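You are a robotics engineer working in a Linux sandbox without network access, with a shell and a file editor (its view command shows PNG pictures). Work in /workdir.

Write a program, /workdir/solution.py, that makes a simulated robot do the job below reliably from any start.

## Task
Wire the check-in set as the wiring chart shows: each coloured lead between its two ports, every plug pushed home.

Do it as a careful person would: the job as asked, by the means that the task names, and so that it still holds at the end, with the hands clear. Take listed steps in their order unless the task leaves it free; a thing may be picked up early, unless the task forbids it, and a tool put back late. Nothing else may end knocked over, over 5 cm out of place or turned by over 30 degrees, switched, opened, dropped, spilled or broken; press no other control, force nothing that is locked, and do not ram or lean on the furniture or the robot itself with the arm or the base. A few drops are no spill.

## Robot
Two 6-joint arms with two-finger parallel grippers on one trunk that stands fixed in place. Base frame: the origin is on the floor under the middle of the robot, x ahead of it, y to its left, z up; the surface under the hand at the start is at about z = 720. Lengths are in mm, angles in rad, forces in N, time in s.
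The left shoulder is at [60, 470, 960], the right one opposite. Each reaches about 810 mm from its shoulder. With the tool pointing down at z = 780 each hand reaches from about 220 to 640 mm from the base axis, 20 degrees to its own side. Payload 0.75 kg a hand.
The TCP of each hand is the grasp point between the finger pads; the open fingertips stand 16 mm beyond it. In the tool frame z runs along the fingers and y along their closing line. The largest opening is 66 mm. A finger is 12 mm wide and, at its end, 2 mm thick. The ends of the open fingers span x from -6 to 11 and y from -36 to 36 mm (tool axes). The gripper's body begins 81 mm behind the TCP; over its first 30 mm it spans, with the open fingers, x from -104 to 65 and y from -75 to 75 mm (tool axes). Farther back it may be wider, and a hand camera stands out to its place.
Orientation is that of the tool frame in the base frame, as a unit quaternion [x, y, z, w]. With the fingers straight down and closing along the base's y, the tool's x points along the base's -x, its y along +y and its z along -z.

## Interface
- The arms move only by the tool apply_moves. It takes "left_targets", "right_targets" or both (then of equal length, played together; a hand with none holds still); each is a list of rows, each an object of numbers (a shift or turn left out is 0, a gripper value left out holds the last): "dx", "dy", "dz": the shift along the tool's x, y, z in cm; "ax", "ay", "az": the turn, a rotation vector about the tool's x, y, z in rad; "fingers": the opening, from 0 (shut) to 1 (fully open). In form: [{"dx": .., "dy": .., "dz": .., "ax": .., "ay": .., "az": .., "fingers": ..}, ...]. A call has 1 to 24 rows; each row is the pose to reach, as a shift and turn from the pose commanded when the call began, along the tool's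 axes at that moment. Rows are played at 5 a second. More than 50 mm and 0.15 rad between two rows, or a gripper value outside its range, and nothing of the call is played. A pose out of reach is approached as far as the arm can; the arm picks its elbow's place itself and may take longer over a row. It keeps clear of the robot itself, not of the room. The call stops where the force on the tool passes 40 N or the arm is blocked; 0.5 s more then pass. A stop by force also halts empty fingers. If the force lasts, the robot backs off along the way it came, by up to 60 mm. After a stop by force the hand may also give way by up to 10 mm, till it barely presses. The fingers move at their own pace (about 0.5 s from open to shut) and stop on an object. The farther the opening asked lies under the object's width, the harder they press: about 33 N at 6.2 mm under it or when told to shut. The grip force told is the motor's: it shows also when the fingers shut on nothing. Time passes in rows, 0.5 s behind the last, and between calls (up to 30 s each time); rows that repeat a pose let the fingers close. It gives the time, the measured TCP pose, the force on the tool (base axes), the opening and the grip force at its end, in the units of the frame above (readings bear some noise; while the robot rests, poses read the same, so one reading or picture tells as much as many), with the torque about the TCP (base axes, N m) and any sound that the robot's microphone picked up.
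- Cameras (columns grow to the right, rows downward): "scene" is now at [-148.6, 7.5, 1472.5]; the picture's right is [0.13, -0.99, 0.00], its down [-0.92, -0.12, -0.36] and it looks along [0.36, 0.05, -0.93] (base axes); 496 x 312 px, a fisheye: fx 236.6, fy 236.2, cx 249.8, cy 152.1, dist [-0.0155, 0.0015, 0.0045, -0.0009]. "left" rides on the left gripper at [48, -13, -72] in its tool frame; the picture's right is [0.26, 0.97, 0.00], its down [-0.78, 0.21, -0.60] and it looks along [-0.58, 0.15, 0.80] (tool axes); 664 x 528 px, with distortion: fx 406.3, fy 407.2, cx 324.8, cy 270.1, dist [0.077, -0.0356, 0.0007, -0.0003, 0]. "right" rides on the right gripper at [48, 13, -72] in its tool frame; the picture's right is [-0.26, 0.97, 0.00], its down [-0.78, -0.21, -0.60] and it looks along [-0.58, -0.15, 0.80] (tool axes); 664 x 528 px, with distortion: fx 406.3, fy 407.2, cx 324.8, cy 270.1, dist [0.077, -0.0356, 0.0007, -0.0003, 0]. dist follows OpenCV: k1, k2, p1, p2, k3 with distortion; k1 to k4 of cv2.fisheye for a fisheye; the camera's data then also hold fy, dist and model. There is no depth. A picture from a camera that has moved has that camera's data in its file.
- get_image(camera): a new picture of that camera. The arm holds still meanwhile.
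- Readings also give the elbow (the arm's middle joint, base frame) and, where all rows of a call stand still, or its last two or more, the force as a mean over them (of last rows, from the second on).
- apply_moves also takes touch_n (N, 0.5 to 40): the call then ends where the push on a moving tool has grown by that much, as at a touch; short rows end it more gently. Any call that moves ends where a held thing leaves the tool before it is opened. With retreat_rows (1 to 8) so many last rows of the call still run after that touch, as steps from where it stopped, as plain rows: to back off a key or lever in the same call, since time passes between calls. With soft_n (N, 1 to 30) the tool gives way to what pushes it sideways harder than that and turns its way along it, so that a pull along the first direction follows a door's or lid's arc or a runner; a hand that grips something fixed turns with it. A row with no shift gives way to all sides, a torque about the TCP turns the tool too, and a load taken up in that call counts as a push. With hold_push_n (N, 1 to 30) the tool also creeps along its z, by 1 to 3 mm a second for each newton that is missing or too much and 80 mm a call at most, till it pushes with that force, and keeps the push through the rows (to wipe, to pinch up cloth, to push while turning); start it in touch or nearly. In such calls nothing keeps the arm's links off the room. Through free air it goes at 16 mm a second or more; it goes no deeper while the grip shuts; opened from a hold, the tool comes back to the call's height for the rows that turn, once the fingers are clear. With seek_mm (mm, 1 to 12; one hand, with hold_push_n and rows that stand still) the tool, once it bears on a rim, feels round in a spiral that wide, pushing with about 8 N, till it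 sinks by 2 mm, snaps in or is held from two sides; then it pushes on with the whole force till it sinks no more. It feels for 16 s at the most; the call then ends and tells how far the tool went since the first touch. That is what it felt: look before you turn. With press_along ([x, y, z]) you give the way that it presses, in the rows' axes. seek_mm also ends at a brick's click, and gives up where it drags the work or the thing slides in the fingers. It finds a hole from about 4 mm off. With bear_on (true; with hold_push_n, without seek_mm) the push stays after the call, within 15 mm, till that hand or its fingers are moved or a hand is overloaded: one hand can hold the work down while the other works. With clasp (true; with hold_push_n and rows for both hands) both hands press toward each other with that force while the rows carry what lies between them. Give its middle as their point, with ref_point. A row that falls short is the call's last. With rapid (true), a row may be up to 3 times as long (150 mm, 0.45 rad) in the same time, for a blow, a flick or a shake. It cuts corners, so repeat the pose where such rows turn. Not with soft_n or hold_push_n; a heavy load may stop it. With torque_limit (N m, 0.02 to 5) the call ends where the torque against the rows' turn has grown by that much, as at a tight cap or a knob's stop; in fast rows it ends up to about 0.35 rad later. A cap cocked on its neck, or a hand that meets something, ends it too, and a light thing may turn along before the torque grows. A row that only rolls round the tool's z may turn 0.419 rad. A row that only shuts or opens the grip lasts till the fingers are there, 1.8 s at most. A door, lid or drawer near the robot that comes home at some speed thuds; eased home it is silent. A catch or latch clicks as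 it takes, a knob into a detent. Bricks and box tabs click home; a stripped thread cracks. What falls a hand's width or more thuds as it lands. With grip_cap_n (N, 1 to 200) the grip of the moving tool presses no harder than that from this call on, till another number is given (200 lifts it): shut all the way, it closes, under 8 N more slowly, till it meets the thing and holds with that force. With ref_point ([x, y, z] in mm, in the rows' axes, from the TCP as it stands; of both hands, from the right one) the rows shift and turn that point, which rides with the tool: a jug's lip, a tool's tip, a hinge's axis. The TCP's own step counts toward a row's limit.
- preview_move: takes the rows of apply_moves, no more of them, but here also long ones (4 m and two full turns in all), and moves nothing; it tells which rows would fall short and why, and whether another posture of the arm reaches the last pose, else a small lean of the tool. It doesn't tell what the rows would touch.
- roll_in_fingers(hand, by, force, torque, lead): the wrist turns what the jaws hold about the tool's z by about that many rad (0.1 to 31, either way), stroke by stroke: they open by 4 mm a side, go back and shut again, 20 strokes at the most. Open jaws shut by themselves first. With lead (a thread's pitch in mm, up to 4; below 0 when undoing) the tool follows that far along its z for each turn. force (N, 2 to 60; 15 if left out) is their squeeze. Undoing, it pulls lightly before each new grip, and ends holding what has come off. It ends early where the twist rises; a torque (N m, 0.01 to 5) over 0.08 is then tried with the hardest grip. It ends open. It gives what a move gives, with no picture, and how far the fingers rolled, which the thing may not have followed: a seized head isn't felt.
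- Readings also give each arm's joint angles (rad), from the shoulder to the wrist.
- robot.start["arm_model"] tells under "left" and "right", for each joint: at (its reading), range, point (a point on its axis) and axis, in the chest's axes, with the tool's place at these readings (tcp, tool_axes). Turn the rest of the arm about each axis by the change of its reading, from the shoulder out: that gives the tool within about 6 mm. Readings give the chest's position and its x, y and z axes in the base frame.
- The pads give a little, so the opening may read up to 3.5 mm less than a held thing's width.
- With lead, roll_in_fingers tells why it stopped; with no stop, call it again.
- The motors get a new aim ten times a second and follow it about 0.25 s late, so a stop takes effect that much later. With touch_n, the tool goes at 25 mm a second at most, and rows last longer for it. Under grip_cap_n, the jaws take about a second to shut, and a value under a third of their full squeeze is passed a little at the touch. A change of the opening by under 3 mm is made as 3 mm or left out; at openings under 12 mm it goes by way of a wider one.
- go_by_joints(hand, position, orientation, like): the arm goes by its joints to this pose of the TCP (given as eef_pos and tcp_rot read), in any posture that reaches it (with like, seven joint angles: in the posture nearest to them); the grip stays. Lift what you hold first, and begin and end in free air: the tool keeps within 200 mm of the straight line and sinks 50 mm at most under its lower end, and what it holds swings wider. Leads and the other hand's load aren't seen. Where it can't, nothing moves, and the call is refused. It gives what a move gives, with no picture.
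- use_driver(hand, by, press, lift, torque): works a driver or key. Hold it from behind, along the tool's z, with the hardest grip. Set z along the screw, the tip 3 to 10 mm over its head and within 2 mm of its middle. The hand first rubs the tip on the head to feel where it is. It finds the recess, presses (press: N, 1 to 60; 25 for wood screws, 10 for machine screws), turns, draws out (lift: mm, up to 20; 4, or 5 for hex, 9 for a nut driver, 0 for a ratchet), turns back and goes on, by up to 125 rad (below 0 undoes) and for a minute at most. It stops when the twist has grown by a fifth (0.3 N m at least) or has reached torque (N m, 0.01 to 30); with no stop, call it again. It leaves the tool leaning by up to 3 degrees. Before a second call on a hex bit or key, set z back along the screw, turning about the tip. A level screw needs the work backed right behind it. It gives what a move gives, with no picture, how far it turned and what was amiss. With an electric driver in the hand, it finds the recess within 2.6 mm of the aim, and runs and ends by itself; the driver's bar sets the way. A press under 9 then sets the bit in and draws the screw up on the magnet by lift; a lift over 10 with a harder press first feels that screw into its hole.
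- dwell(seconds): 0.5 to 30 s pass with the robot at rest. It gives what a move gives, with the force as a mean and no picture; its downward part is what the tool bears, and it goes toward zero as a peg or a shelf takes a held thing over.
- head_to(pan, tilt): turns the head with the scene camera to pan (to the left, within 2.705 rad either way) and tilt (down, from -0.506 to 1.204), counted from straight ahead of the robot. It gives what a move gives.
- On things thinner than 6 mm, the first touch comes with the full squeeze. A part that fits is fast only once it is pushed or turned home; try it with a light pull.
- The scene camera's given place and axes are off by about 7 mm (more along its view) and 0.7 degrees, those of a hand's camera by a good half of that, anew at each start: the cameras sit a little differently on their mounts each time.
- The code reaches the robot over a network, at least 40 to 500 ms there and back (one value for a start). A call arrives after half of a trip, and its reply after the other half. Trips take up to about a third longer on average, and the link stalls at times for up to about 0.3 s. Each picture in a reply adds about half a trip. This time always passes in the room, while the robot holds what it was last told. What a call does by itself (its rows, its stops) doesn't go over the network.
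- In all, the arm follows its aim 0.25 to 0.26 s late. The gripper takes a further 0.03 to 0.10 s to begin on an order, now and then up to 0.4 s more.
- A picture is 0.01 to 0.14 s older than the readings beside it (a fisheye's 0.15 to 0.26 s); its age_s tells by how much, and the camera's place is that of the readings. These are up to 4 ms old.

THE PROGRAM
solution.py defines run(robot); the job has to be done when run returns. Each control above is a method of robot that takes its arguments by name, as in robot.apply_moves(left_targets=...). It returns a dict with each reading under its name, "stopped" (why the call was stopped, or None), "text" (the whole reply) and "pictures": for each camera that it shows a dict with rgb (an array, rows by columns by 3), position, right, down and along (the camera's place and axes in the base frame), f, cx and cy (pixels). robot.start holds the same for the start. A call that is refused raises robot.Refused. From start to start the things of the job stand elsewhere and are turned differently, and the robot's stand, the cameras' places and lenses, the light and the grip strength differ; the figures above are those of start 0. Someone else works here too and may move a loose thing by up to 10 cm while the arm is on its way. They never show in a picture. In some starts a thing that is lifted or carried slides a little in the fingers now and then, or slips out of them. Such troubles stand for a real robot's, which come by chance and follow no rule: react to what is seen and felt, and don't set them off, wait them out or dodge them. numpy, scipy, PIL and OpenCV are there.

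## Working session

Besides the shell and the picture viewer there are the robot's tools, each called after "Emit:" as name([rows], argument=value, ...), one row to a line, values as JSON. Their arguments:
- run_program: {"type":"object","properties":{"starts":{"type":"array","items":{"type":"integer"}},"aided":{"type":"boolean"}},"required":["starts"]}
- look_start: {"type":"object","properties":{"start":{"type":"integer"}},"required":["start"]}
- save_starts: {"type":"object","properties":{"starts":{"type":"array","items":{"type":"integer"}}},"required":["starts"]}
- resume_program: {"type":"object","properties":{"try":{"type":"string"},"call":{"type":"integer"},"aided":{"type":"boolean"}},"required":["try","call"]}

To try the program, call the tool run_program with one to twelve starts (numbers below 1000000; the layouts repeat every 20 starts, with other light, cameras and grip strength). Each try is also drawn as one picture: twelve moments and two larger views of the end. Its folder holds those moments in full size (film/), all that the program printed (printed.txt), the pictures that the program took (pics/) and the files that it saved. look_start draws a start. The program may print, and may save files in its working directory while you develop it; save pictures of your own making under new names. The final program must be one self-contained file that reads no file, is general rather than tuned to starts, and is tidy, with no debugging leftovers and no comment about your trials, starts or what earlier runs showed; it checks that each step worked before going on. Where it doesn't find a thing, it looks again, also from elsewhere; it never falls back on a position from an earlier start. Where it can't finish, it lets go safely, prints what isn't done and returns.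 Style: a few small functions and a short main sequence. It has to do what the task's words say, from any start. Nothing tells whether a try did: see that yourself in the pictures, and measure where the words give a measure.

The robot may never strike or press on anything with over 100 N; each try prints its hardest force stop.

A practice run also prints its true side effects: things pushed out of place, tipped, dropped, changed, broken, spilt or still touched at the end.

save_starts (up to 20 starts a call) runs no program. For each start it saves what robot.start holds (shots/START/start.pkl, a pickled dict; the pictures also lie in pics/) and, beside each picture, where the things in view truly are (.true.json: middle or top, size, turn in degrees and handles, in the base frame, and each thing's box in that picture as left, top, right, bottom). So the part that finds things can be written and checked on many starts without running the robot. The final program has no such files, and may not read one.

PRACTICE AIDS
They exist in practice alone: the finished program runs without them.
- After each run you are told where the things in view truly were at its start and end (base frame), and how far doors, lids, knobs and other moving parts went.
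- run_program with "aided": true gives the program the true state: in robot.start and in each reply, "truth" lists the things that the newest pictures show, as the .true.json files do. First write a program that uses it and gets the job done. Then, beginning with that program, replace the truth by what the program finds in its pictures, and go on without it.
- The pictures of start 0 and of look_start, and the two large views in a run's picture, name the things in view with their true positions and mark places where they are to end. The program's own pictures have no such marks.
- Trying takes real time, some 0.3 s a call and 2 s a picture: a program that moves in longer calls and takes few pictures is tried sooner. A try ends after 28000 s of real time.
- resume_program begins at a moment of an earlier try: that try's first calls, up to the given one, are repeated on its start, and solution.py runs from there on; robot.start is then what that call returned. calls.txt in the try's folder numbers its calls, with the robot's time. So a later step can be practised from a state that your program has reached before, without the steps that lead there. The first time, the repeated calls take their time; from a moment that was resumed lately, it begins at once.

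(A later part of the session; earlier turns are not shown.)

View /workdir/tmp/a.png

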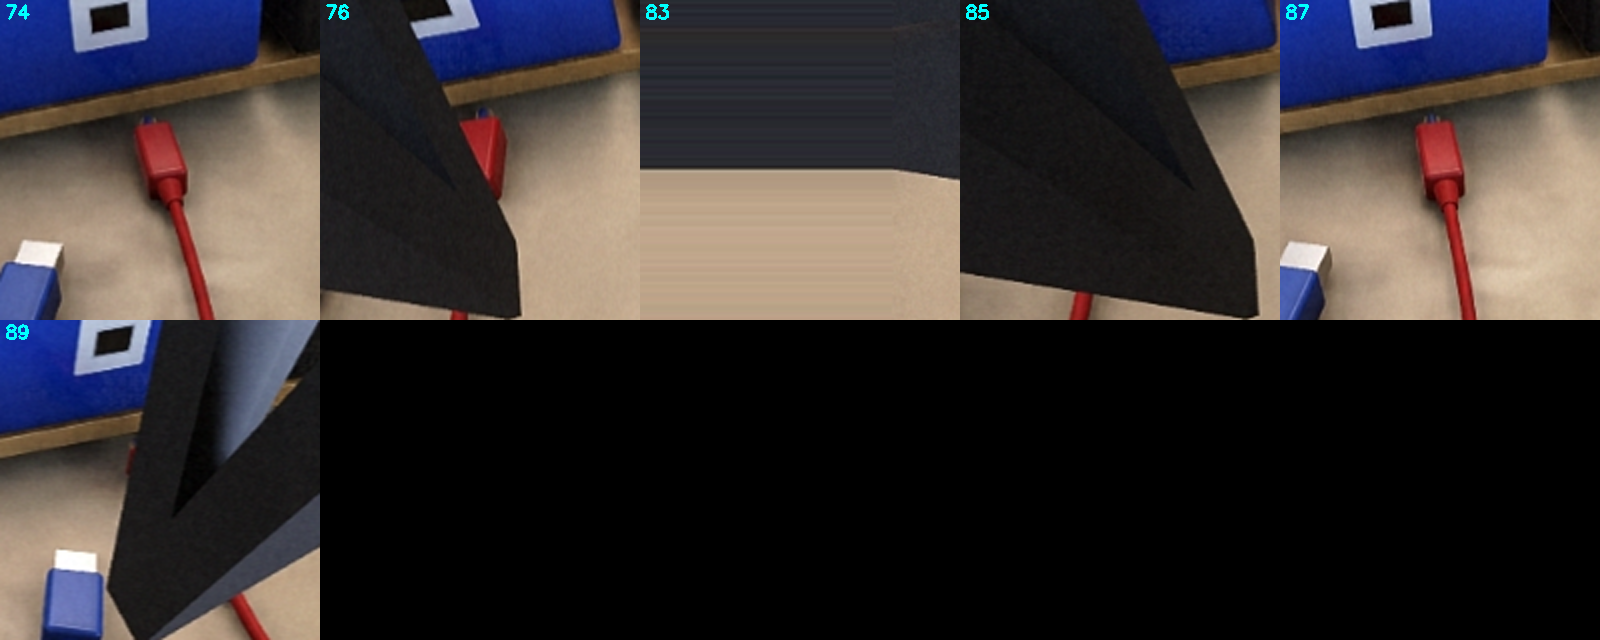

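```bash
cd /workdir && wc -l src/* && cat src/a_head* src/b_geom* src/c_view* src/d_models*
```

```text
   48 src/a_head.py
   48 src/b_geom.py
  121 src/c_view.py
   74 src/d_models.py
  134 src/e_arm.py
  291 src/f_plug.py
  167 src/g_hand.py
  374 src/h_hold.py
  284 src/i_job.py
 1541 total
"""Wire the check-in set: plug each coloured lead into the two ports that the chart gives it.

All poses are 4x4 matrices in the frame of the set: x runs into the boxes from their port
faces, y to the left from the computer's middle port, z up from the table. Lengths are in mm.
"""
import copy
from collections import Counter, namedtuple
from itertools import combinations, product

import cv2
import numpy as np
from scipy.ndimage import map_coordinates
from scipy.optimize import linear_sum_assignment
from scipy.spatial.transform import Rotation

Kind = namedtuple("Kind", "width height length nose_width nose_height nose_length")
USB_C = Kind(14.0, 11.0, 26.0, 8.4, 2.6, 6.0)
USB_A = Kind(16.9, 11.0, 27.8, 12.0, 4.5, 8.0)
LAN = Kind(15.9, 15.0, 25.8, 11.7, 8.0, 12.0)
DC = Kind(12.9, 12.0, 27.8, 5.5, 5.5, 8.0)
Port = namedtuple("Port", "y kind")
PORTS = {
    "PRINTER": Port(288.5, USB_C),
    "KEY WRITER": Port(178.1, USB_C),
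    "USB 1": Port(92.0, USB_A),
    "USB 2": Port(46.0, USB_A),
    "LAN 1": Port(0.0, LAN),
    "LAN 2": Port(-46.0, LAN),
    "DC IN": Port(-92.0, DC),
    "DOOR LOCKS": Port(-190.0, LAN),
    "POWER": Port(-304.0, DC),
}
CHART = {
    "green": ("USB 1", "PRINTER"),
    "orange": ("USB 2", "KEY WRITER"),
    "blue": ("LAN 2", "DOOR LOCKS"),
    "red": ("DC IN", "POWER"),
}
LEADS = {port: colour for colour, ports in CHART.items() for port in ports}
PORT_Z = 41.0
BEZEL = (26.3, 22.3)
HOLE_PLAY = 1.0
BOX_SIDES = ((361.5, 1, 42), (235.8, -1, 22), (-260.6, 1, 22), (-359.6, -1, 42))  # y, way it faces, height
BLUE_BOX = ((-2, -255, 10), (90, -128, 72))
TABLE_Z, TRUNK_X = 720.0, 186.0  # in the base frame

STICKING = np.array([5.5, 15, 9, 3, 3.5, 5]) / 1000  # rad that each joint's aim runs ahead before it follows
STIFFNESS = np.array([80, 240, 250, 52, 130, 30]) * 1000.0  # N mm per rad, of each joint

# ---------------------------------------------------------------- geometry

def pose(shift=(0, 0, 0), turn=(0, 0, 0)):
    matrix = np.eye(4)
    matrix[:3, :3] = cv2.Rodrigues(np.array(turn, float))[0]
    matrix[:3, 3] = shift
    return matrix


def inverse(matrix):
    return np.linalg.inv(matrix)


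def vector(matrix):
    """Shift and rotation vector of a pose."""
    return np.r_[matrix[:3, 3], Rotation.from_matrix(matrix[:3, :3]).as_rotvec()]


def nudged(matrix, step):
    """A pose moved by a shift and a rotation vector along its own axes."""
    return matrix @ pose(step[:3], step[3:6])


def apply(matrix, points):
    return np.asarray(points, float) @ matrix[:3, :3].T + matrix[:3, 3]


def unit(vectors):
    return vectors / (np.linalg.norm(vectors, axis=-1, keepdims=True) + 1e-12)


def jacobian(function, x):
    base = function(x)
    return base, np.array([(function(x + 1e-4 * e) - base) / 1e-4 for e in np.eye(len(x))]).T


def stroke(a, b, count, margin=0.12):
    """Edge samples along a line, each a point and a second one just ahead of it."""
    a, b = np.array(a, float), np.array(b, float)
    points = a + np.linspace(margin, 1 - margin, count)[:, None] * (b - a)
    return np.stack([points, points + 0.2 * unit(b - a)], axis=1)



def hand_pose(position, yaw=0.0, pitch=0.0):
    """The tool with its fingers down, leaning forward by pitch and turned by yaw."""
    return pose(position, (0, 0, yaw)) @ pose(turn=(0, np.pi - pitch, 0))

# ---------------------------------------------------------------- pictures

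class View:
    """One picture of a hand camera. Points are in the camera's frame."""

    def __init__(self, picture):
        self.rgb = picture["rgb"].astype(np.float32)
        self.lens = np.array([[picture["f"], 0, picture["cx"]], [0, picture["fy"], picture["cy"]], [0, 0, 1]])
        self.dist = np.array(picture["dist"], float)
        self.clear = np.zeros(self.rgb.shape[:2], np.uint8)
        self.clear[4:-4, 4:-4] = 1

    def project(self, points):
        k1, k2, p1, p2 = self.dist[:4]
        depth = np.maximum(points[..., 2], 1.0)
        x, y = points[..., 0] / depth, points[..., 1] / depth
        r2 = np.minimum(x * x + y * y, 1.6)
        gain = 1 + k1 * r2 + k2 * r2 * r2
        u = x * gain + 2 * p1 * x * y + p2 * (r2 + 2 * x * x)
        v = y * gain + 2 * p2 * x * y + p1 * (r2 + 2 * y * y)
        return np.stack([u, v], axis=-1) * np.diag(self.lens)[:2] + self.lens[:2, 2]

    def rays(self, pixels):
        flat = cv2.undistortPoints(np.array(pixels, float).reshape(-1, 1, 2), self.lens, self.dist)[:, 0]
        return np.c_[flat, np.ones(len(flat))]

    def cover(self, bodies, margin):
        """A mask of what these convex bodies cover, each given by its corners."""
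        mask = np.zeros_like(self.clear)
        for corners in bodies:
            if corners[:, 2].min() > 5:
                hull = cv2.convexHull(np.clip(self.project(corners), -5000, 5000).round().astype(np.int32))
                cv2.fillConvexPoly(mask, hull, 1)
                cv2.polylines(mask, [hull], True, 1, 2 * margin + 1)
        return mask

    def hiding(self, mask):
        """The same view, with these pixels marked as hidden."""
        view = copy.copy(self)
        view.clear = self.clear * (mask == 0)
        return view

    def without(self, bodies):
        return self.hiding(self.cover(bodies, 4))

    def scale(self, points):
        """Pixels to the mm at these points."""
        return self.lens[0, 0] / points[..., 2]

    def normals(self, edges):
        """Where edge samples lie in the picture, and the direction to their right."""
        pixels = self.project(edges)
        along = unit(pixels[:, 1] - pixels[:, 0])
        return pixels[:, 0], np.c_[-along[:, 1], along[:, 0]]


def sample(image, pixels, order=1):
    return map_coordinates(image, [pixels[..., 1], pixels[..., 0]], order=order)


def rises(field, pixels, normals, reach):
    """The steepest rise of the field along each normal: how far off it is, and how steep."""
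    steps = np.arange(-reach - 1, reach + 1.01, 0.5)
    values = sample(field, pixels[:, None] + steps[:, None] * normals[:, None])
    slope = values[:, 3:] - values[:, :-3]
    middle = (steps[3:] + steps[:-3]) / 2
    peak = (slope * (1 - 0.3 * (middle / reach) ** 2))[:, 1:-1].argmax(axis=1) + 1
    before, top, after = (slope[np.arange(len(peak)), peak + k] for k in (-1, 0, 1))
    offset = np.clip(0.25 * (before - after) / np.minimum(before - 2 * top + after, -1e-6), -0.5, 0.5)
    return middle[peak] + offset, np.where((top >= before) & (top >= after), top / 1.5, 0)


Fit = namedtuple("Fit", "step spread seen matched")


def fit_edges(view, field, place, edges, prior, reaches, floor, start):
    """Find the step for which the edges, put in the camera's frame by place(step), lie on rises
    of the field. edges(matrix) gives their samples; the field is higher to their right."""
    size = len(prior)
    weight = np.diag(np.r_[np.zeros(size), 8.0])
    weight[:size, :size] = inverse(prior)
    x = np.r_[start, 0.0]
    for reach in reaches:
        samples = edges(place(x[:size]))
        pixels, normals = view.normals(apply(place(x[:size]), samples))
        offsets, steep = rises(field, pixels, normals, reach)
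        found = pixels + offsets[:, None] * normals
        seen = sample(view.clear, pixels, 0) > 0
        usable = seen & (sample(view.clear, found, 0) > 0) & (steep > floor)

        def misses(y):
            gaps = view.project(apply(place(y[:size]), samples[:, 0])) - found
            return (gaps * normals).sum(axis=1) - y[size]  # the last unknown: bright areas bloom

        for scale in (reach / 2, reach / 4, reach / 6):
            miss, slopes = jacobian(misses, x)
            trust = usable / (1 + (miss / max(scale, 0.4)) ** 2) / max(scale, 0.6) ** 2
            information = (slopes.T * trust) @ slopes + weight
            x = x - np.linalg.solve(information, slopes.T @ (trust * miss) + weight @ x)
    tolerance = np.maximum(1.2, 0.4 * view.scale(apply(place(x[:size]), samples[:, 0])))
    return Fit(x[:size], inverse(information)[:size, :size], seen, usable & (abs(misses(x)) < tolerance))


def best_shift(view, field, edges, reach, cap):
    """The shift in pixels that lays the most edge samples on rises of the field."""
    pixels, normals = view.normals(edges)
    smooth = cv2.GaussianBlur(field, (0, 0), 1.2)
    slope_v, slope_u = (g * view.clear for g in np.gradient(smooth))
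    grid = np.stack(np.meshgrid(*[np.arange(-reach, reach + 1, 1.5)] * 2), axis=-1).reshape(-1, 2)
    at = pixels + grid[:, None]
    rise = sample(slope_u, at, 0) * normals[:, 0] + sample(slope_v, at, 0) * normals[:, 1]
    score = np.clip(rise / cap, -0.5, 1).sum(axis=1) * (1 - 0.15 * (grid ** 2).sum(axis=1) / reach ** 2)
    return grid[score.argmax()]


def step_for_shift(view, place, points, shift, prior):
    """The likeliest step that moves these points by so many pixels."""
    slopes = jacobian(lambda x: view.project(apply(place(x), points)).mean(axis=0), np.zeros(len(prior)))[1]
    return prior @ slopes.T @ np.linalg.solve(slopes @ prior @ slopes.T + 0.1 * np.eye(2), shift)


# ---------------------------------------------------------------- the fingers and the ports

FINGER = np.array([[-4.1, 0, -9], [-0.6, 0, 16], [10, 0, 16], [14.7, 11.5, -9]])  # outline, tool frame


def finger_points(points, opening, side):
    return (points + [0, opening / 2, 0]) * [1, side, 1]


def finger_edges(opening):
    outlines = finger_points(FINGER, opening, 1), finger_points(FINGER, opening, -1)[::-1]
    return np.concatenate([stroke(line[k + 1], line[k], count) for line in outlines
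                           for k, count in enumerate((14, 8, 14))])


def finger_bodies(mount, opening):
    """Corners of both fingers in the camera's frame, first the one on the camera's side."""
    body = np.r_[FINGER[1:], [[-38, 11, -59], [-38, 150, -59], [-12, 62, -48], [22, 32, -48]]]
    near = np.sign(mount[1, 3])
    return [apply(inverse(mount), finger_points(body, opening, side)) for side in (near, -near)]


def frame_edges(y, width, height, bright_inside):
    corners = [(0, y + a * width / 2, PORT_Z + b * height / 2) for a, b in ((1, 1), (-1, 1), (-1, -1), (1, -1))]
    corners = corners if bright_inside else corners[::-1]
    return np.concatenate([stroke(a, b, int(2 + np.linalg.norm(np.subtract(a, b)) / 4), 0.2)
                           for a, b in zip(corners, corners[1:] + corners[:1])])


def port_edges(name):
    port = PORTS[name]
    kind = port.kind
    if kind == DC:
        angle = np.linspace(0, 2 * np.pi, 12, endpoint=False)[:, None] + [0, 0.02]
        radius = (kind.nose_width + HOLE_PLAY) / 2
        hole = np.stack([0 * angle, port.y + radius * np.sin(angle), PORT_Z + radius * np.cos(angle)], axis=-1)
    else:
        hole = frame_edges(port.y, kind.nose_width + HOLE_PLAY, kind.nose_height + HOLE_PLAY, False)
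    if name == "KEY WRITER":
        return hole
    return np.concatenate([hole, frame_edges(port.y, *BEZEL, True)])


PORT_EDGES = np.concatenate([port_edges(name) for name in PORTS])


def set_edges(camera_y):
    """Edge samples of the ports, and of those sides of the black boxes that stand out from the camera's place."""
    sides = [stroke(*[(2.7, y, 14.5), (2.7, y, top)][::-way], int(top / 2) - 5, 0)
             for y, way, top in BOX_SIDES if way * (y - camera_y) > 0]
    return np.concatenate([PORT_EDGES, *sides])


def find_bezels(view):
    """Corners of the white four-sided plates with a dark hole in their middle."""
    white = cv2.GaussianBlur(view.rgb.min(axis=2), (0, 0), 0.7)
    plates = []
    for level in range(50, 240, 15):
        outlines, links = cv2.findContours((white > level).astype(np.uint8), cv2.RETR_CCOMP, cv2.CHAIN_APPROX_NONE)
        for hole, link in zip(outlines, links[0] if outlines else []):
            rim = outlines[link[3]]
            area = cv2.contourArea(rim) if link[3] >= 0 and len(hole) > 8 else 0
            if area < 300 or not 0.02 < cv2.contourArea(hole) / area < 0.3:
                continue
            hull = cv2.convexHull(rim)
            corners = cv2.approxPolyDP(hull, 0.04 * cv2.arcLength(hull, True), True)[:, 0]
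            middle = hole[:, 0].mean(axis=0)
            if (len(corners) == 4 and area > 0.93 * cv2.contourArea(hull) and cv2.contourArea(corners) > 0.85 * area
                    and np.linalg.norm(middle - corners.mean(axis=0)) < 0.1 * area ** 0.5
                    and all(np.linalg.norm(middle - other.mean(axis=0)) > 6 for other in plates)):
                plates.append(corners.astype(float))
    return plates
```

```bash
cd /workdir && cat src/f_plug*
```

```text
# ---------------------------------------------------------------- the plugs
# A plug's frame lies in the middle of its body's front face, with x along the nose.

ROUNDING = 1.9
BOOT = (3.95, 2.75, 9.0)  # radius at the body, radius at the cord, length
TINTS = {"green": (-0.7, 1, -0.3), "orange": (1, -0.9, -0.3), "blue": (-0.7, -0.3, 1), "red": (1, -1.1, 0)}
LYING = (4, 4, 0.6, 0.02, 0.03, 0.15)  # how far a plug on the table may be off a guess
FLAGS = {"green": 1, "blue": 2, "orange": 4, "red": 4}  # bits of a colour map; orange and red look alike
CORD = Kind(5.4, 5.4, 15.5, 0, 0, 0)  # a piece of cord, to be gripped like a plug
SAG = 0.22  # how steeply a cord sinks from its plug to the table
ROOMY = 5.0  # mm between the fingers and other leads that are ample
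Plug = namedtuple("Plug", "colour kind pose quality")


def box_corners(low, high):
    return np.array([(x, y, z) for x in (low[0], high[0]) for y in (low[1], high[1]) for z in (low[2], high[2])])


def body_corners(kind, inset=0.0):
    half = np.array([0, kind.width, kind.height]) / 2
    return box_corners(-half - (kind.length, 0, 0) + inset, half - inset)


def boot_points(kind, extra=0.0):
    angle = np.linspace(0, 2 * np.pi, 10, endpoint=False)
    return np.array([(-kind.length - back, radius * np.cos(a), radius * np.sin(a))
                     for back, radius in ((0, BOOT[0]), (BOOT[2] + extra, BOOT[1])) for a in angle])


def plug_bodies(kind, in_camera, cord=8.0):
    """A plug's body, nose and boot with a piece of the cord, in the camera's frame."""
    half = np.array([0, kind.nose_width, kind.nose_height]) / 2
    nose = box_corners(-half, half + (kind.nose_length, 0, 0))
    return [apply(in_camera, part) for part in (body_corners(kind), nose, boot_points(kind, cord))]


def outline(kind, in_camera):
    """Edge samples round the plug's body and along its boot, as the camera sees them."""
    corners = apply(in_camera, body_corners(kind, ROUNDING))
    flat = (corners[:, :2] / corners[:, 2:]).astype(np.float32)
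    ring = corners[cv2.convexHull(flat, returnPoints=False)[:, 0]]
    strokes = []
    for a, b in zip(ring, np.roll(ring, -1, axis=0)):
        out = -ROUNDING * unit(np.cross(a, b))
        strokes.append(stroke(a + out, b + out, int(np.clip(np.linalg.norm(np.cross(b - a, unit(a))), 5, 14)), 0.05))
    body = np.concatenate(strokes)
    boot = apply(in_camera, boot_points(kind, 6) * [1, 1.3, 1.3])
    shade = cv2.convexHull((boot[:, :2] / boot[:, 2:]).astype(np.float32))
    strokes = [body[[cv2.pointPolygonTest(shade, tuple(p[:2] / p[2]), False) < 0 for p in body[:, 0]]]]
    root, end = apply(in_camera, [(-kind.length, 0, 0), (-kind.length - BOOT[2], 0, 0)])
    across = unit(np.cross(root, end))
    sides = np.concatenate([stroke(root - BOOT[0] * across, end - BOOT[1] * across, 6),
                            stroke(end + BOOT[1] * across, root + BOOT[0] * across, 6)])
    full = apply(in_camera, body_corners(kind))
    shade = cv2.convexHull((full[:, :2] / full[:, 2:]).astype(np.float32))
    strokes.append(sides[[cv2.pointPolygonTest(shade, tuple(p[:2] / p[2]), False) < 0 for p in sides[:, 0]]])
    return apply(inverse(in_camera), np.concatenate(strokes))


def tint(view, colour):
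    return view.rgb @ np.float32(TINTS[colour])


def fit_plug(view, colour, kind, in_camera, spread, reach):
    """Fit a plug's outline near a pose in the camera's frame; spread is how far it may be off."""
    field, prior = tint(view, colour), np.diag(np.square(spread))

    def place(step):
        return nudged(in_camera, step)

    edges = outline(kind, in_camera)
    shift = best_shift(view, field, apply(in_camera, edges), reach, 8)
    start = step_for_shift(view, place, edges[:, 0], shift, prior)
    return fit_edges(view, field, place, lambda matrix: outline(kind, matrix), prior, (10, 6, 4, 2), 3, start)


def closed(mask, size):
    return cv2.morphologyEx(mask, cv2.MORPH_CLOSE, np.ones((size, size)))


def grown(mask, size):
    return cv2.dilate(mask, np.ones((size, size)))


def depth_in(mask):
    return cv2.distanceTransform(mask, cv2.DIST_L2, 5)


def pieces(mask, least):
    """The connected parts of a mask that have at least so many pixels."""
    _, labels, stats, _ = cv2.connectedComponentsWithStats(mask)
    return [labels == label for label in np.flatnonzero(stats[:, cv2.CC_STAT_AREA] >= least) if label]


class Table:
    """What one picture shows of the leads on the table in front of the board."""

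    GRID = np.stack([*np.mgrid[-300:-2, -520:480], np.full((298, 1000), 6)], axis=-1).astype(float)

    def __init__(self, view, camera):
        self.view, self.to_camera = view, inverse(camera)
        self.pixels = view.project(apply(self.to_camera, self.GRID)).astype(np.float32)
        shown = self.from_above(view.clear) > 0
        grey = np.median(self.from_above(view.rgb)[shown][::10], axis=0) if shown.sum() > 500 else np.ones(3)
        self.rgb = cv2.GaussianBlur(view.rgb, (0, 0), 1.0) * np.float32(grey.mean() / grey)
        red, green, blue = np.moveaxis(self.rgb / (self.rgb.max(axis=2, keepdims=True) + 40), 2, 0)
        blue_box = view.cover([apply(self.to_camera, box_corners(*BLUE_BOX))], 2)
        self.masks = {"green": view.clear * (green - red - 2 * np.maximum(blue - green, 0) > 0.12),
                      "blue": view.clear * (blue - np.maximum(red, green) > 0.2) * (1 - blue_box),
                      "orange": view.clear * (red - green - abs(green - blue) > 0.075)}
        self.leads = sum(FLAGS[colour] * mask for colour, mask in self.masks.items())
        self.views = {}
        for colour in self.masks:
            others = grown(cv2.medianBlur(np.sign(self.leads & (7 - FLAGS[colour])), 3), 5)
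            self.views[FLAGS[colour]] = view.hiding(others | blue_box * (colour == "blue"))

    def from_above(self, image):
        return cv2.remap(image, self.pixels, None, cv2.INTER_NEAREST)

    def shade(self, colour, pixels):
        """The true colour of some pixels of a mask; only their hue tells red from orange."""
        if colour != "orange" or not len(pixels):
            return colour
        hue, saturation, _ = cv2.cvtColor(pixels[None], cv2.COLOR_RGB2HSV)[0].T
        return "red" if np.median((hue[saturation >= np.median(saturation)] + 60) % 360) < 64.5 else colour

    def crossings(self):
        """Where two cords cross, the colours of the upper and the lower one, which shows in two pieces; and the x."""
        masks = {colour: self.from_above(mask) for colour, mask in self.masks.items()}
        rgb, shown = self.from_above(self.rgb), self.from_above(self.view.clear)
        for pair in combinations(masks, 2):
            for zone in pieces(grown(grown(masks[pair[0]], 4) * grown(masks[pair[1]], 4), 13), 1):
                parts = {self.shade(colour, rgb[zone & (masks[colour] > 0)]): len(pieces(masks[colour] * zone, 8))
                         for colour in pair}
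                if shown[zone].all() and sorted(parts.values()) == [1, 2]:
                    yield tuple(sorted(parts, key=parts.get)), self.GRID[zone][:, 0].mean()

    def plugs(self, ports):
        """The plugs in view that belong in any of these ports."""
        found = []
        for colour, mask in self.masks.items():
            thick = depth_in(closed(self.from_above(mask), 9) * closed(np.sign(self.from_above(self.leads)), 3))
            for _ in range(12):
                _, radius, _, (column, row) = cv2.minMaxLoc(thick)
                if radius < 4.8:
                    break
                cv2.circle(thick, (column, row), 16, 0, -1)
                found += self.plugs_at(colour, self.GRID[row, column], ports)
        return distinct(plug for plug in found if plug.quality > 0.48 and plug.pose[0, 3] < 0)

    def rough_pose(self, colour, spot):
        """The pose near this spot at which a plug's outline and cord best follow the colour's mask."""
        kind, tries = LAN if colour == "blue" else USB_A, []
        view, mask = self.views[FLAGS[colour]], self.masks[colour]
        scale = view.scale(apply(self.to_camera, spot))
        grid = scale * np.mgrid[-8:9, -8:9].reshape(2, -1).T[:, None]
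        axis = [(x, 0, 0) for gap in (15, 18, 21) for x in (-kind.length - gap, gap)]
        for yaw in np.arange(-12, 12) * np.pi / 12:
            guess = self.to_camera @ pose((*spot[:2], kind.height / 2), (0, 0, yaw)) @ pose((kind.length / 2, 0, 0))
            pixels, normals = view.normals(apply(guess, outline(kind, guess)))
            inside, outside = (pixels + grid + way * scale * normals for way in (2.2, -2.0))
            shown = sample(view.clear, inside, 0) * sample(view.clear, outside, 0)
            score = np.where(shown, sample(mask, inside, 0) > sample(mask, outside, 0), 0.4).mean(axis=1)
            score += sample(mask, view.project(apply(guess, axis)) + grid, 0) @ np.tile((0.04, -0.04), 3)
            tries.append((score.max(), grid[score.argmax(), 0], guess))
        _, shift, guess = max(tries, key=lambda entry: entry[0])
        return nudged(guess, step_for_shift(view, lambda step: nudged(guess, step), [(-kind.length / 2, 0, 0)],
                                            shift, np.diag([99.0, 99, 0, 0, 0, 0])))

    def plugs_at(self, colour, spot, ports):
        """A fit at this spot for each kind of plug that it may be."""
        view, guess, plugs = self.views[FLAGS[colour]], self.rough_pose(colour, spot), []
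        body = view.cover([apply(guess, body_corners(DC, 2))], 0) * self.masks[colour]
        colour = self.shade(colour, self.rgb[body > 0])
        kinds = {PORTS[port].kind for port in ports if LEADS[port] == colour}
        for kind, back in product(kinds, (0, 7)):  # a shiny nose may look like a part of the body
            start = guess @ pose((-back, 0, 0))
            fit = fit_plug(view, colour, kind, start, LYING, 3)
            quality = fit.matched.mean() / (0.5 + 0.5 * fit.seen.mean())
            plugs.append(Plug(colour, kind, inverse(self.to_camera) @ nudged(start, fit.step), quality))
        return plugs


class Sketch:
    """The little that is kept of a picture of the table: where the cords of each colour lie."""

    def __init__(self, table):
        self.view, self.to_camera = copy.copy(table.view), table.to_camera
        self.view.rgb = None
        self.taken = np.sign(table.from_above(table.leads))
        self.clear = {flag: view.clear for flag, view in table.views.items()}
        self.distances = {FLAGS[colour]: np.int8(4 * np.clip(depth_in(1 - mask) - depth_in(mask), -31, 31))
                          for colour, mask in table.masks.items()}  # in quarters of a pixel

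    def misfit(self, colour, points):
        """How badly each point fits the middle of a cord of this colour."""
        in_camera = apply(self.to_camera, points)
        pixels = self.view.project(in_camera)
        off = sample(self.distances[FLAGS[colour]], pixels) / 4 / self.view.scale(in_camera) + CORD.width / 2
        unseen = 8 + 8 * sample(self.view.clear, pixels, 0)  # more behind another lead than out of view
        return np.where(sample(self.clear[FLAGS[colour]], pixels, 0), np.minimum(off ** 2, 20), unseen)


def distinct(plugs):
    """The best fit of each plug."""
    kept = []
    for plug in sorted(plugs, key=lambda plug: -plug.quality):
        if all(np.linalg.norm(middle(plug) - middle(other)) > (24 if other.colour == plug.colour else 12) for other in kept):
            kept.append(plug)
    return kept


def middle(plug):
    return apply(plug.pose, (-plug.kind.length / 2, 0, 0))


def heading(way):
    return np.arctan2(way[1], way[0])


def footing(plug):
    """A level frame on the table under a plug's face."""
    return pose((*plug.pose[:2, 3], 0), (0, 0, heading(plug.pose[:, 0])))


def spine(plug):
    """Balls that fill a plug and its boot, each as its middle and its radius."""
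    along = np.arange(plug.kind.nose_length, -plug.kind.length - BOOT[2] - 3, -3)
    radii = np.where((-plug.kind.length + 3 < along) & (along < -3), plug.kind.width / 2 + 1, BOOT[0])
    return np.c_[apply(plug.pose, np.outer(along, (1, 0, 0))), radii]


def course(plug, sketches):
    """Balls along a plug's half of its cord: the smoothest line that keeps to its colour in the pictures."""
    lines = apply(plug.pose, [[(-plug.kind.length - BOOT[2], 0, 0)]])
    yaws, costs = np.array([heading(plug.pose[:, 0])]), np.zeros(1)
    for _ in range(32):
        parents, turns = np.mgrid[:len(lines), -5:6].reshape(2, -1)
        yaws = yaws[parents] + 0.06 * turns
        points = lines[parents, -1] - 6 * np.c_[np.cos(yaws), np.sin(yaws), np.full(len(yaws), SAG)]
        points[:, 2] = np.maximum(points[:, 2], CORD.width / 2)
        costs = costs[parents] + 0.6 * turns ** 2 + sum(sketch.misfit(plug.colour, points) for sketch in sketches)
        order = costs.argsort()
        firsts = np.unique(np.c_[points / 1.5, yaws / 0.12][order].round(), axis=0, return_index=True)[1]
        kept = order[np.sort(firsts)[:120]]
        lines, yaws, costs = np.concatenate([lines[parents[kept]], points[kept, None]], axis=1), yaws[kept], costs[kept]
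    return np.c_[lines[0], np.full(lines.shape[1], CORD.width / 2)]


def handles(plug, sketches):
    """Pieces by which a plug can be drawn along, each with its drawback: its front end, and its cord where that is seen."""
    for ahead in (-2, 4):
        yield plug._replace(kind=CORD._replace(width=plug.kind.width), pose=footing(plug) @ pose((ahead, 0, CORD.height / 2))), 1.5
    line = course(plug, sketches)[2:20, :3]
    doubts = np.min([sketch.misfit(plug.colour, line) for sketch in sketches], axis=0)
    for count, (ahead, spot, behind) in enumerate(zip(line, line[1:], line[2:])):
        level = pose((*spot[:2], CORD.height / 2), (0, 0, heading(ahead - behind)))
        yield plug._replace(kind=CORD, pose=level), count / 4 + 2 * max(doubts[count + 1] - 3, 0)


Landing = namedtuple("Landing", "along across height opening")


def landings(kind):
    """Where the fingertips may come down, measured from the grasp, each with its drawback in mm of room:
    astride the plug, astride its cord, shut before its nose, or shut just above it."""
    for along, play in product(range(-16, 37, 4), (16, 9)):
        yield Landing(along, 0, 0, kind.width + play), 0.05 * abs(along) + 0.7 * (along < 0) + 0.8 * (play < 16)
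    for along in range(-42, -23, 6):
        yield Landing(along, 0, 0, 14), 3.2
    for across in range(-24, 25, 6):
        yield Landing(kind.length + kind.nose_length + 3, across, 0, 0), 2.4 + 0.03 * abs(across)
    for along, across in product((-12, -6, 0, 6), range(-12, 13, 4)):
        yield Landing(along, across, max(kind.height + 1, 12), 0), 3.6 + 0.03 * np.hypot(along, across)


def gap(balls, kind, landing, slide=0.0):
    """How far these balls keep from the fingertips and the space between them, which slide so far back."""
    middle_x = 15.5 - kind.length + landing.along - slide / 2
    gaps = abs(balls[:, :2] - (middle_x, landing.across)) - (6 + abs(slide) / 2, landing.opening / 2 + 2)
    return (np.linalg.norm(np.maximum(gaps, 0), axis=1) - balls[:, 3]).min(initial=ROOMY)


def room(plug, others, landing=Landing(0, 0, 0, 30)):
    """How far other leads keep from the fingertips on their way down, and then along the table to the grasp."""
    balls = np.c_[apply(inverse(footing(plug)), others[:, :3]), others[:, 3]]
    tops, bottoms = balls[:, 2] + balls[:, 3], balls[:, 2] - balls[:, 3]
    opened = Landing(landing.along, 0, 0, plug.kind.width + 6)
    return min(gap(balls[tops > landing.height - 1], plug.kind, landing),
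               gap(balls[bottoms < landing.height + 5], plug.kind, opened, landing.along))
```

```bash
cd /workdir && cat src/e_arm* src/g_hand*
```

```text
# ---------------------------------------------------------------- the arms

class Chain:
    """The joints of one arm, in the base frame, as its readings tell them."""

    def __init__(self, start, side):
        model = start["arm_model"][side]
        self.used = [k for k, (low, high) in enumerate(model["range"]) if high > low]
        self.zero, self.axes, self.points, self.limits = (
            np.array(model[key], float)[self.used] for key in ("at", "axis", "point", "range"))
        self.chest = pose(start["chest position"], Rotation.from_matrix(np.array(start["chest axes"]).T).as_rotvec())
        self.tool = pose(model["tcp"], Rotation.from_matrix(np.array(model["tool_axes"]).T).as_rotvec())

    def forward(self, angles):
        matrix = self.chest
        for axis, point, turn in zip(self.axes, self.points, angles - self.zero):
            joint = pose(turn=unit(axis) * turn)
            joint[:3, 3] = point - joint[:3, :3] @ point
            matrix = matrix @ joint
        return matrix @ self.tool

    def solve(self, target, angles):
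        scale = np.r_[1, 1, 1, 200, 200, 200]
        for _ in range(30):
            miss, slopes = jacobian(lambda a: vector(inverse(target) @ self.forward(a)) * scale, angles)
            if np.linalg.norm(miss) < 0.01:
                break
            step = np.linalg.solve(slopes.T @ slopes + np.eye(6), slopes.T @ miss)
            angles = angles - step / max(1, abs(step).max() / 0.3)
        return angles


def camera_pose(picture):
    axes = np.array([picture["right"], picture["down"], picture["along"]]).T
    return pose(picture["position"], Rotation.from_matrix(axes).as_rotvec())


class Tracker:
    """Where an arm's tool truly is in the set's frame. A Kalman filter, fed by pictures of the
    ports, holds the set's place (x, y, turn), six joint offsets and six local leftovers."""

    LOCAL = np.r_[[1.5] * 3, [0.005] * 3]

    def __init__(self, chain, mount):
        self.chain, self.mount = chain, mount
        self.state = np.r_[500.0, -70.0, np.zeros(13)]
        self.spread = np.diag(np.r_[60, 70, 0.04, 0.015, 0.008, 0.008, 0.04, 0.04, 0.04, self.LOCAL] ** 2)
        self.last = None

    def base(self, state):
        return pose((state[0], state[1], TABLE_Z), (0, 0, state[2]))

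    def tool(self, angles, state=None):
        state = self.state if state is None else state
        return nudged(inverse(self.base(state)) @ self.chain.forward(angles + state[3:9]), state[9:])

    def angles_for(self, tool, angles):
        target = self.base(self.state) @ tool @ inverse(pose(self.state[9:12], self.state[12:]))
        return self.chain.solve(target, angles + self.state[3:9]) - self.state[3:9]

    def expect(self, angles):
        """The camera's expected pose, its slopes by the state, and its spread."""
        if self.last is not None:
            keep = np.r_[np.ones(9), np.full(6, 0.96 * np.exp(-np.linalg.norm(angles - self.last) / 0.5))]
            self.state = self.state * keep
            self.spread = self.spread * np.outer(keep, keep) + np.diag(
                np.r_[np.full(9, 1e-8), (1 - keep[9:] ** 2) * self.LOCAL ** 2])
        self.last = angles
        camera = self.tool(angles) @ self.mount
        slopes = jacobian(lambda s: vector(inverse(camera) @ self.tool(angles, s) @ self.mount), self.state)[1]
        return camera, slopes, slopes @ self.spread @ slopes.T

    def update(self, view, angles):
        """Correct the state by the ports in view; tells how many edge samples agreed."""
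        camera, slopes, prior = self.expect(angles)
        edges = set_edges(camera[1, 3])
        near = apply(inverse(camera), edges[:, 0])
        edges = edges[(near[:, 2] > 40) & (near[:, 2] < 420) & (sample(view.clear, view.project(near), 0) > 0)]
        if len(edges) < 10:
            return 0
        field = view.rgb[..., :2].mean(axis=2)

        def place(step):
            return inverse(nudged(camera, step))

        sway = jacobian(lambda x: view.project(apply(place(x), edges[:, 0])).mean(axis=0), np.zeros(6))[1]
        reach = np.clip(3.5 * np.trace(sway @ prior @ sway.T) ** 0.5, 9, 36)
        shift = best_shift(view, field, apply(inverse(camera), edges), reach, 12)
        start = step_for_shift(view, place, edges[:, 0], shift, prior)
        fit = fit_edges(view, field, place, lambda _: edges, prior, (6, 4, 2), 6, start)
        if fit.matched.sum() < max(10, 0.45 * fit.seen.sum()):
            return 0
        gain = self.spread @ slopes.T @ inverse(prior)
        self.state = self.state + gain @ fit.step
        self.spread = self.spread - gain @ (prior - fit.spread) @ gain.T
        return fit.matched.sum()

    def acquire(self, view, angles):
        """Find the set anew: try each plate in view as each port, and keep the best reading."""
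        camera, slopes, prior = self.expect(angles)
        field = view.rgb.min(axis=2)

        def place(step):
            return inverse(nudged(camera, step))

        tries = []
        for corners in find_bezels(view):
            for port in PORTS.values():
                plate = np.array([(0, port.y + a * BEZEL[0] / 2, PORT_Z + b * BEZEL[1] / 2)
                                  for a in (1, -1) for b in (1, -1)])
                expected = view.project(apply(inverse(camera), plate))
                order = (unit(expected - expected.mean(axis=0)) @ unit(corners - corners.mean(axis=0)).T).argmax(axis=1)
                step = np.zeros(6)
                for _ in range(5):
                    miss, rate = jacobian(lambda x: (view.project(apply(place(x), plate)) - corners[order]).ravel(), step)
                    step = prior @ rate.T @ np.linalg.solve(rate @ prior @ rate.T + np.eye(8), rate @ step - miss)
                    step /= max(1, (step @ np.linalg.solve(prior, step)) ** 0.5 / 6)
                if step @ np.linalg.solve(prior, step) < 25:
                    fit = fit_edges(view, field, place, lambda _: PORT_EDGES, prior, (8, 8, 6, 4, 2), 6, step)
                    tries.append((2 * fit.matched.sum() - fit.seen.sum(), fit.step))
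        tries.sort(key=lambda entry: -entry[0])
        if not tries or tries[0][0] < 50:
            return False
        score, step = tries[0]
        if any(other > 0.8 * score for other, moved in tries if np.linalg.norm(moved[:3] - step[:3]) > 25):
            return False
        goal, origin = nudged(camera, step), self.state
        for _ in range(4):
            miss, rate = jacobian(lambda s: vector(inverse(goal) @ self.tool(angles, s) @ self.mount), self.state)
            self.state = origin + self.spread @ rate.T @ np.linalg.solve(
                rate @ self.spread @ rate.T, rate @ (self.state - origin) - miss)
        return self.update(view, angles) > 0



class Arm:
    """One arm with its camera. The joints stick: each trails its aim by a lag that depends on
    the way it last moved, so the aims are led by these lags, which are learnt on the way."""

    def __init__(self, robot, side):
        self.robot, self.side = robot, side
        self.chain = Chain(robot.start, side)
        self.snapped = self.popped = False
        self.read(robot.start)
        self.aim = self.angles.copy()
        self.lag = np.r_[np.zeros(6), STICKING]  # each joint's lag: its middle, and the part that the way adds
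        self.lag_spread = np.diag(np.r_[np.full(6, 0.01), 0.25 * STICKING] ** 2)
        self.given = inverse(self.chain.forward(self.angles)) @ camera_pose(robot.start["pictures"][side])
        self.tracker, self.agreement = Tracker(self.chain, self.given), 0.0

    def read(self, reply):
        angles = np.array(reply[f"{self.side}_joint angles"], float)[self.chain.used]
        place, slopes = jacobian(lambda a: self.chain.forward(a)[:3, 3], angles)
        self.angles = angles + np.linalg.pinv(slopes) @ (reply[f"{self.side}_eef_pos"] - place)
        self.opening = reply[f"{self.side}_width"]
        self.stopped = bool(reply.get("stopped")) or "out of reach" in reply["text"]
        self.listen(reply)

    def listen(self, reply):
        """A plug snaps as it goes home, and pops as it is pulled out."""
        sounds = " ".join(line for line in reply["text"].splitlines() if line.startswith("heard:"))
        self.snapped |= "snap" in sounds
        self.popped |= "pop" in sounds

    @property
    def tool(self):
        return self.tracker.tool(self.angles)

    @property
    def camera(self):
        return self.tool @ self.tracker.mount

    def play(self, aims, opening=None, rapid=False):
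        """Send joint aims as rows, with rows between where they lie far apart; tells whether all were played."""
        *limit, swing = np.array([42, 0.13, 0.25]) * (3 if rapid else 1)  # mm and rad of the tool, rad of a joint
        queue = [self.aim]
        for aim in aims:
            step = vector(inverse(self.chain.forward(queue[-1])) @ self.chain.forward(aim))
            count = int(max(*np.linalg.norm(step.reshape(2, 3), axis=1) / limit, abs(aim - queue[-1]).max() / swing)) + 1
            queue += list(np.linspace(queue[-1], aim, count + 1)[1:])
        for first in range(1, len(queue), 24):
            origin, rows = inverse(self.chain.forward(self.aim)), []
            for aim in queue[first:first + 24]:
                step = vector(origin @ self.chain.forward(aim)) * [0.1, 0.1, 0.1, 1, 1, 1]
                rows.append(dict(zip(("dx", "dy", "dz", "ax", "ay", "az"), step.tolist())))
                if opening is not None:
                    rows[-1]["fingers"] = min(1.0, opening / 66)
            self.read(self.robot.apply_moves(**{f"{self.side}_targets": rows}, rapid=rapid))
            self.aim = aim
            if self.stopped:
                self.aim = self.angles.copy()
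                self.lag_spread[:6, :6] += 0.008 ** 2 * np.eye(6)
                return False
        self.aim = self.chain.solve(self.chain.forward(self.aim), self.angles)
        return True

    def lead(self, path):
        """Aims that draw the joints along a path of angles, and the way each joint moves last."""
        aims, aim, at, way = [], self.aim, self.angles, np.zeros(6)
        middle, half = self.lag[:6], self.lag[6:]
        for angles in path:
            moves = abs(angles - at) > 0.0008
            way = np.where(moves, np.sign(angles - at), way)
            at = np.where(moves, angles, at)
            aim = np.where(moves, at + middle + way * half, np.clip(aim, at + middle - half, at + middle + half))
            aims.append(aim)
        return aims, way

    def learn_lag(self, before, way):
        way = way * (abs(self.angles - before) > 0.001)
        travel = np.linalg.norm(self.angles - before)
        self.lag_spread += np.diag(np.r_[np.full(6, 0.0003 + 0.008 * travel), (0.01 + 0.1 * travel) * STICKING] ** 2)
        slopes = jacobian(lambda a: self.chain.forward(a)[:3, 3], self.angles)[1]
        jitter = 0.004 * np.r_[-np.linalg.solve(slopes[:, :3], slopes[:, 3:]), np.eye(3)]  # turns about the TCP
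        noise = np.diag(np.where(way, 0.001, 0.7 * STICKING) ** 2) + jitter @ jitter.T
        model = np.c_[np.eye(6), np.diag(way)]
        gain = self.lag_spread @ model.T @ inverse(model @ self.lag_spread @ model.T + noise)
        self.lag += gain @ (self.aim - self.angles - model @ self.lag)
        self.lag[6:] = np.clip(self.lag[6:], 0.4 * STICKING, 1.8 * STICKING)
        self.lag_spread -= gain @ model @ self.lag_spread

    def path(self, goals, pace):
        """Joint angles along straight lines through the goals."""
        path, tool = [self.angles], self.tool
        for goal in goals:
            step = vector(inverse(tool) @ goal)
            count = int(max(np.linalg.norm(step[:3]) / pace, np.linalg.norm(step[3:]) / 0.08)) + 1
            for k in range(count):
                path.append(self.tracker.angles_for(nudged(tool, step * (k + 1) / count), path[-1]))
            tool = goal
        return path[1:]

    def move(self, *goals, opening=None, pace=25, free=True):
        before = self.angles
        path = self.path(goals, pace)
        if not self.reaches(goals[-1], path[-1]):
            return False
        aims, way = self.lead(path)
        done = self.play(aims + aims[-1:], opening)
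        if done and free and abs(self.aim - self.angles).max() < 0.06:
            self.learn_lag(before, way)
        return done

    def settle(self, goal, within, rounds):
        """Correct the tool's place until the readings are at the goal."""
        for _ in range(rounds):
            if np.linalg.norm(self.tool[:3, 3] - goal[:3, 3]) < within or not self.move(goal):
                break

    def reaches(self, tool, angles):
        low, high = self.chain.limits.T
        return all((low < angles) & (angles < high)) and abs(vector(inverse(tool) @ self.tracker.tool(angles))).max() < 0.5

    def ease(self, tool):
        """How far, in rad, a pose keeps from the shoulder's limit, from singular postures and from the trunk."""
        angles = self.tracker.angles_for(tool, self.chain.zero)
        if not self.reaches(tool, angles):
            return -1.0
        heel = apply(self.chain.forward(angles), (65, 0, -81))  # the gripper body's rear edge
        return min(self.chain.limits[1, 1] - 0.03 - angles[1], angles[2] - 0.42, 1.9 - abs(angles[3]), angles[4] - 0.16,
                   (heel[0] - TRUNK_X) / 100)

    def go(self, position, pitch=0.0, **options):
        """Move to a place in the base frame."""
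        return self.move(inverse(self.tracker.base(self.tracker.state)) @ hand_pose(position, 0, pitch), **options)

    def park(self):
        self.go((340, 380 if self.side == "left" else -380, 1000), opening=66, pace=40)

    def relax(self, opening=None, rows=2):
        """Aim at where the joints are, so that the hand presses on nothing."""
        return self.play([self.angles + self.lag[:6]] * rows, opening)

    def grip(self, opening):
        return any(self.relax(opening, 4) for _ in range(3))

    def picture(self):
        reply = self.robot.get_image(camera=self.side)
        self.listen(reply)
        return View(reply["pictures"][self.side])

    def fingers(self):
        return finger_bodies(self.tracker.mount, self.opening)

    def calibrate(self):
        """Find the camera's true pose on the tool from the outline of the open fingers; keeps the best so far."""
        view = self.picture()
        field, edges = view.rgb.max(axis=2), finger_edges(self.opening)
        prior = np.diag(np.r_[4, 4, 7, [0.004] * 3] ** 2)

        def place(step):
            return inverse(nudged(self.given, step))

        for start in np.outer(range(-21, 22, 6), np.eye(6)[2]):
            shift = best_shift(view, field, apply(place(start), edges), 60, 6)
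            start = start + step_for_shift(view, lambda step: place(start + step), edges[:, 0], shift, np.diag([99, 99, 0, 0, 0, 0]))
            fit = fit_edges(view, field, place, lambda _: edges, prior, (12, 8, 4, 2), 4, start)
            if fit.matched.mean() > self.agreement:
                self.tracker.mount, self.agreement = nudged(self.given, fit.step), fit.matched.mean()
```

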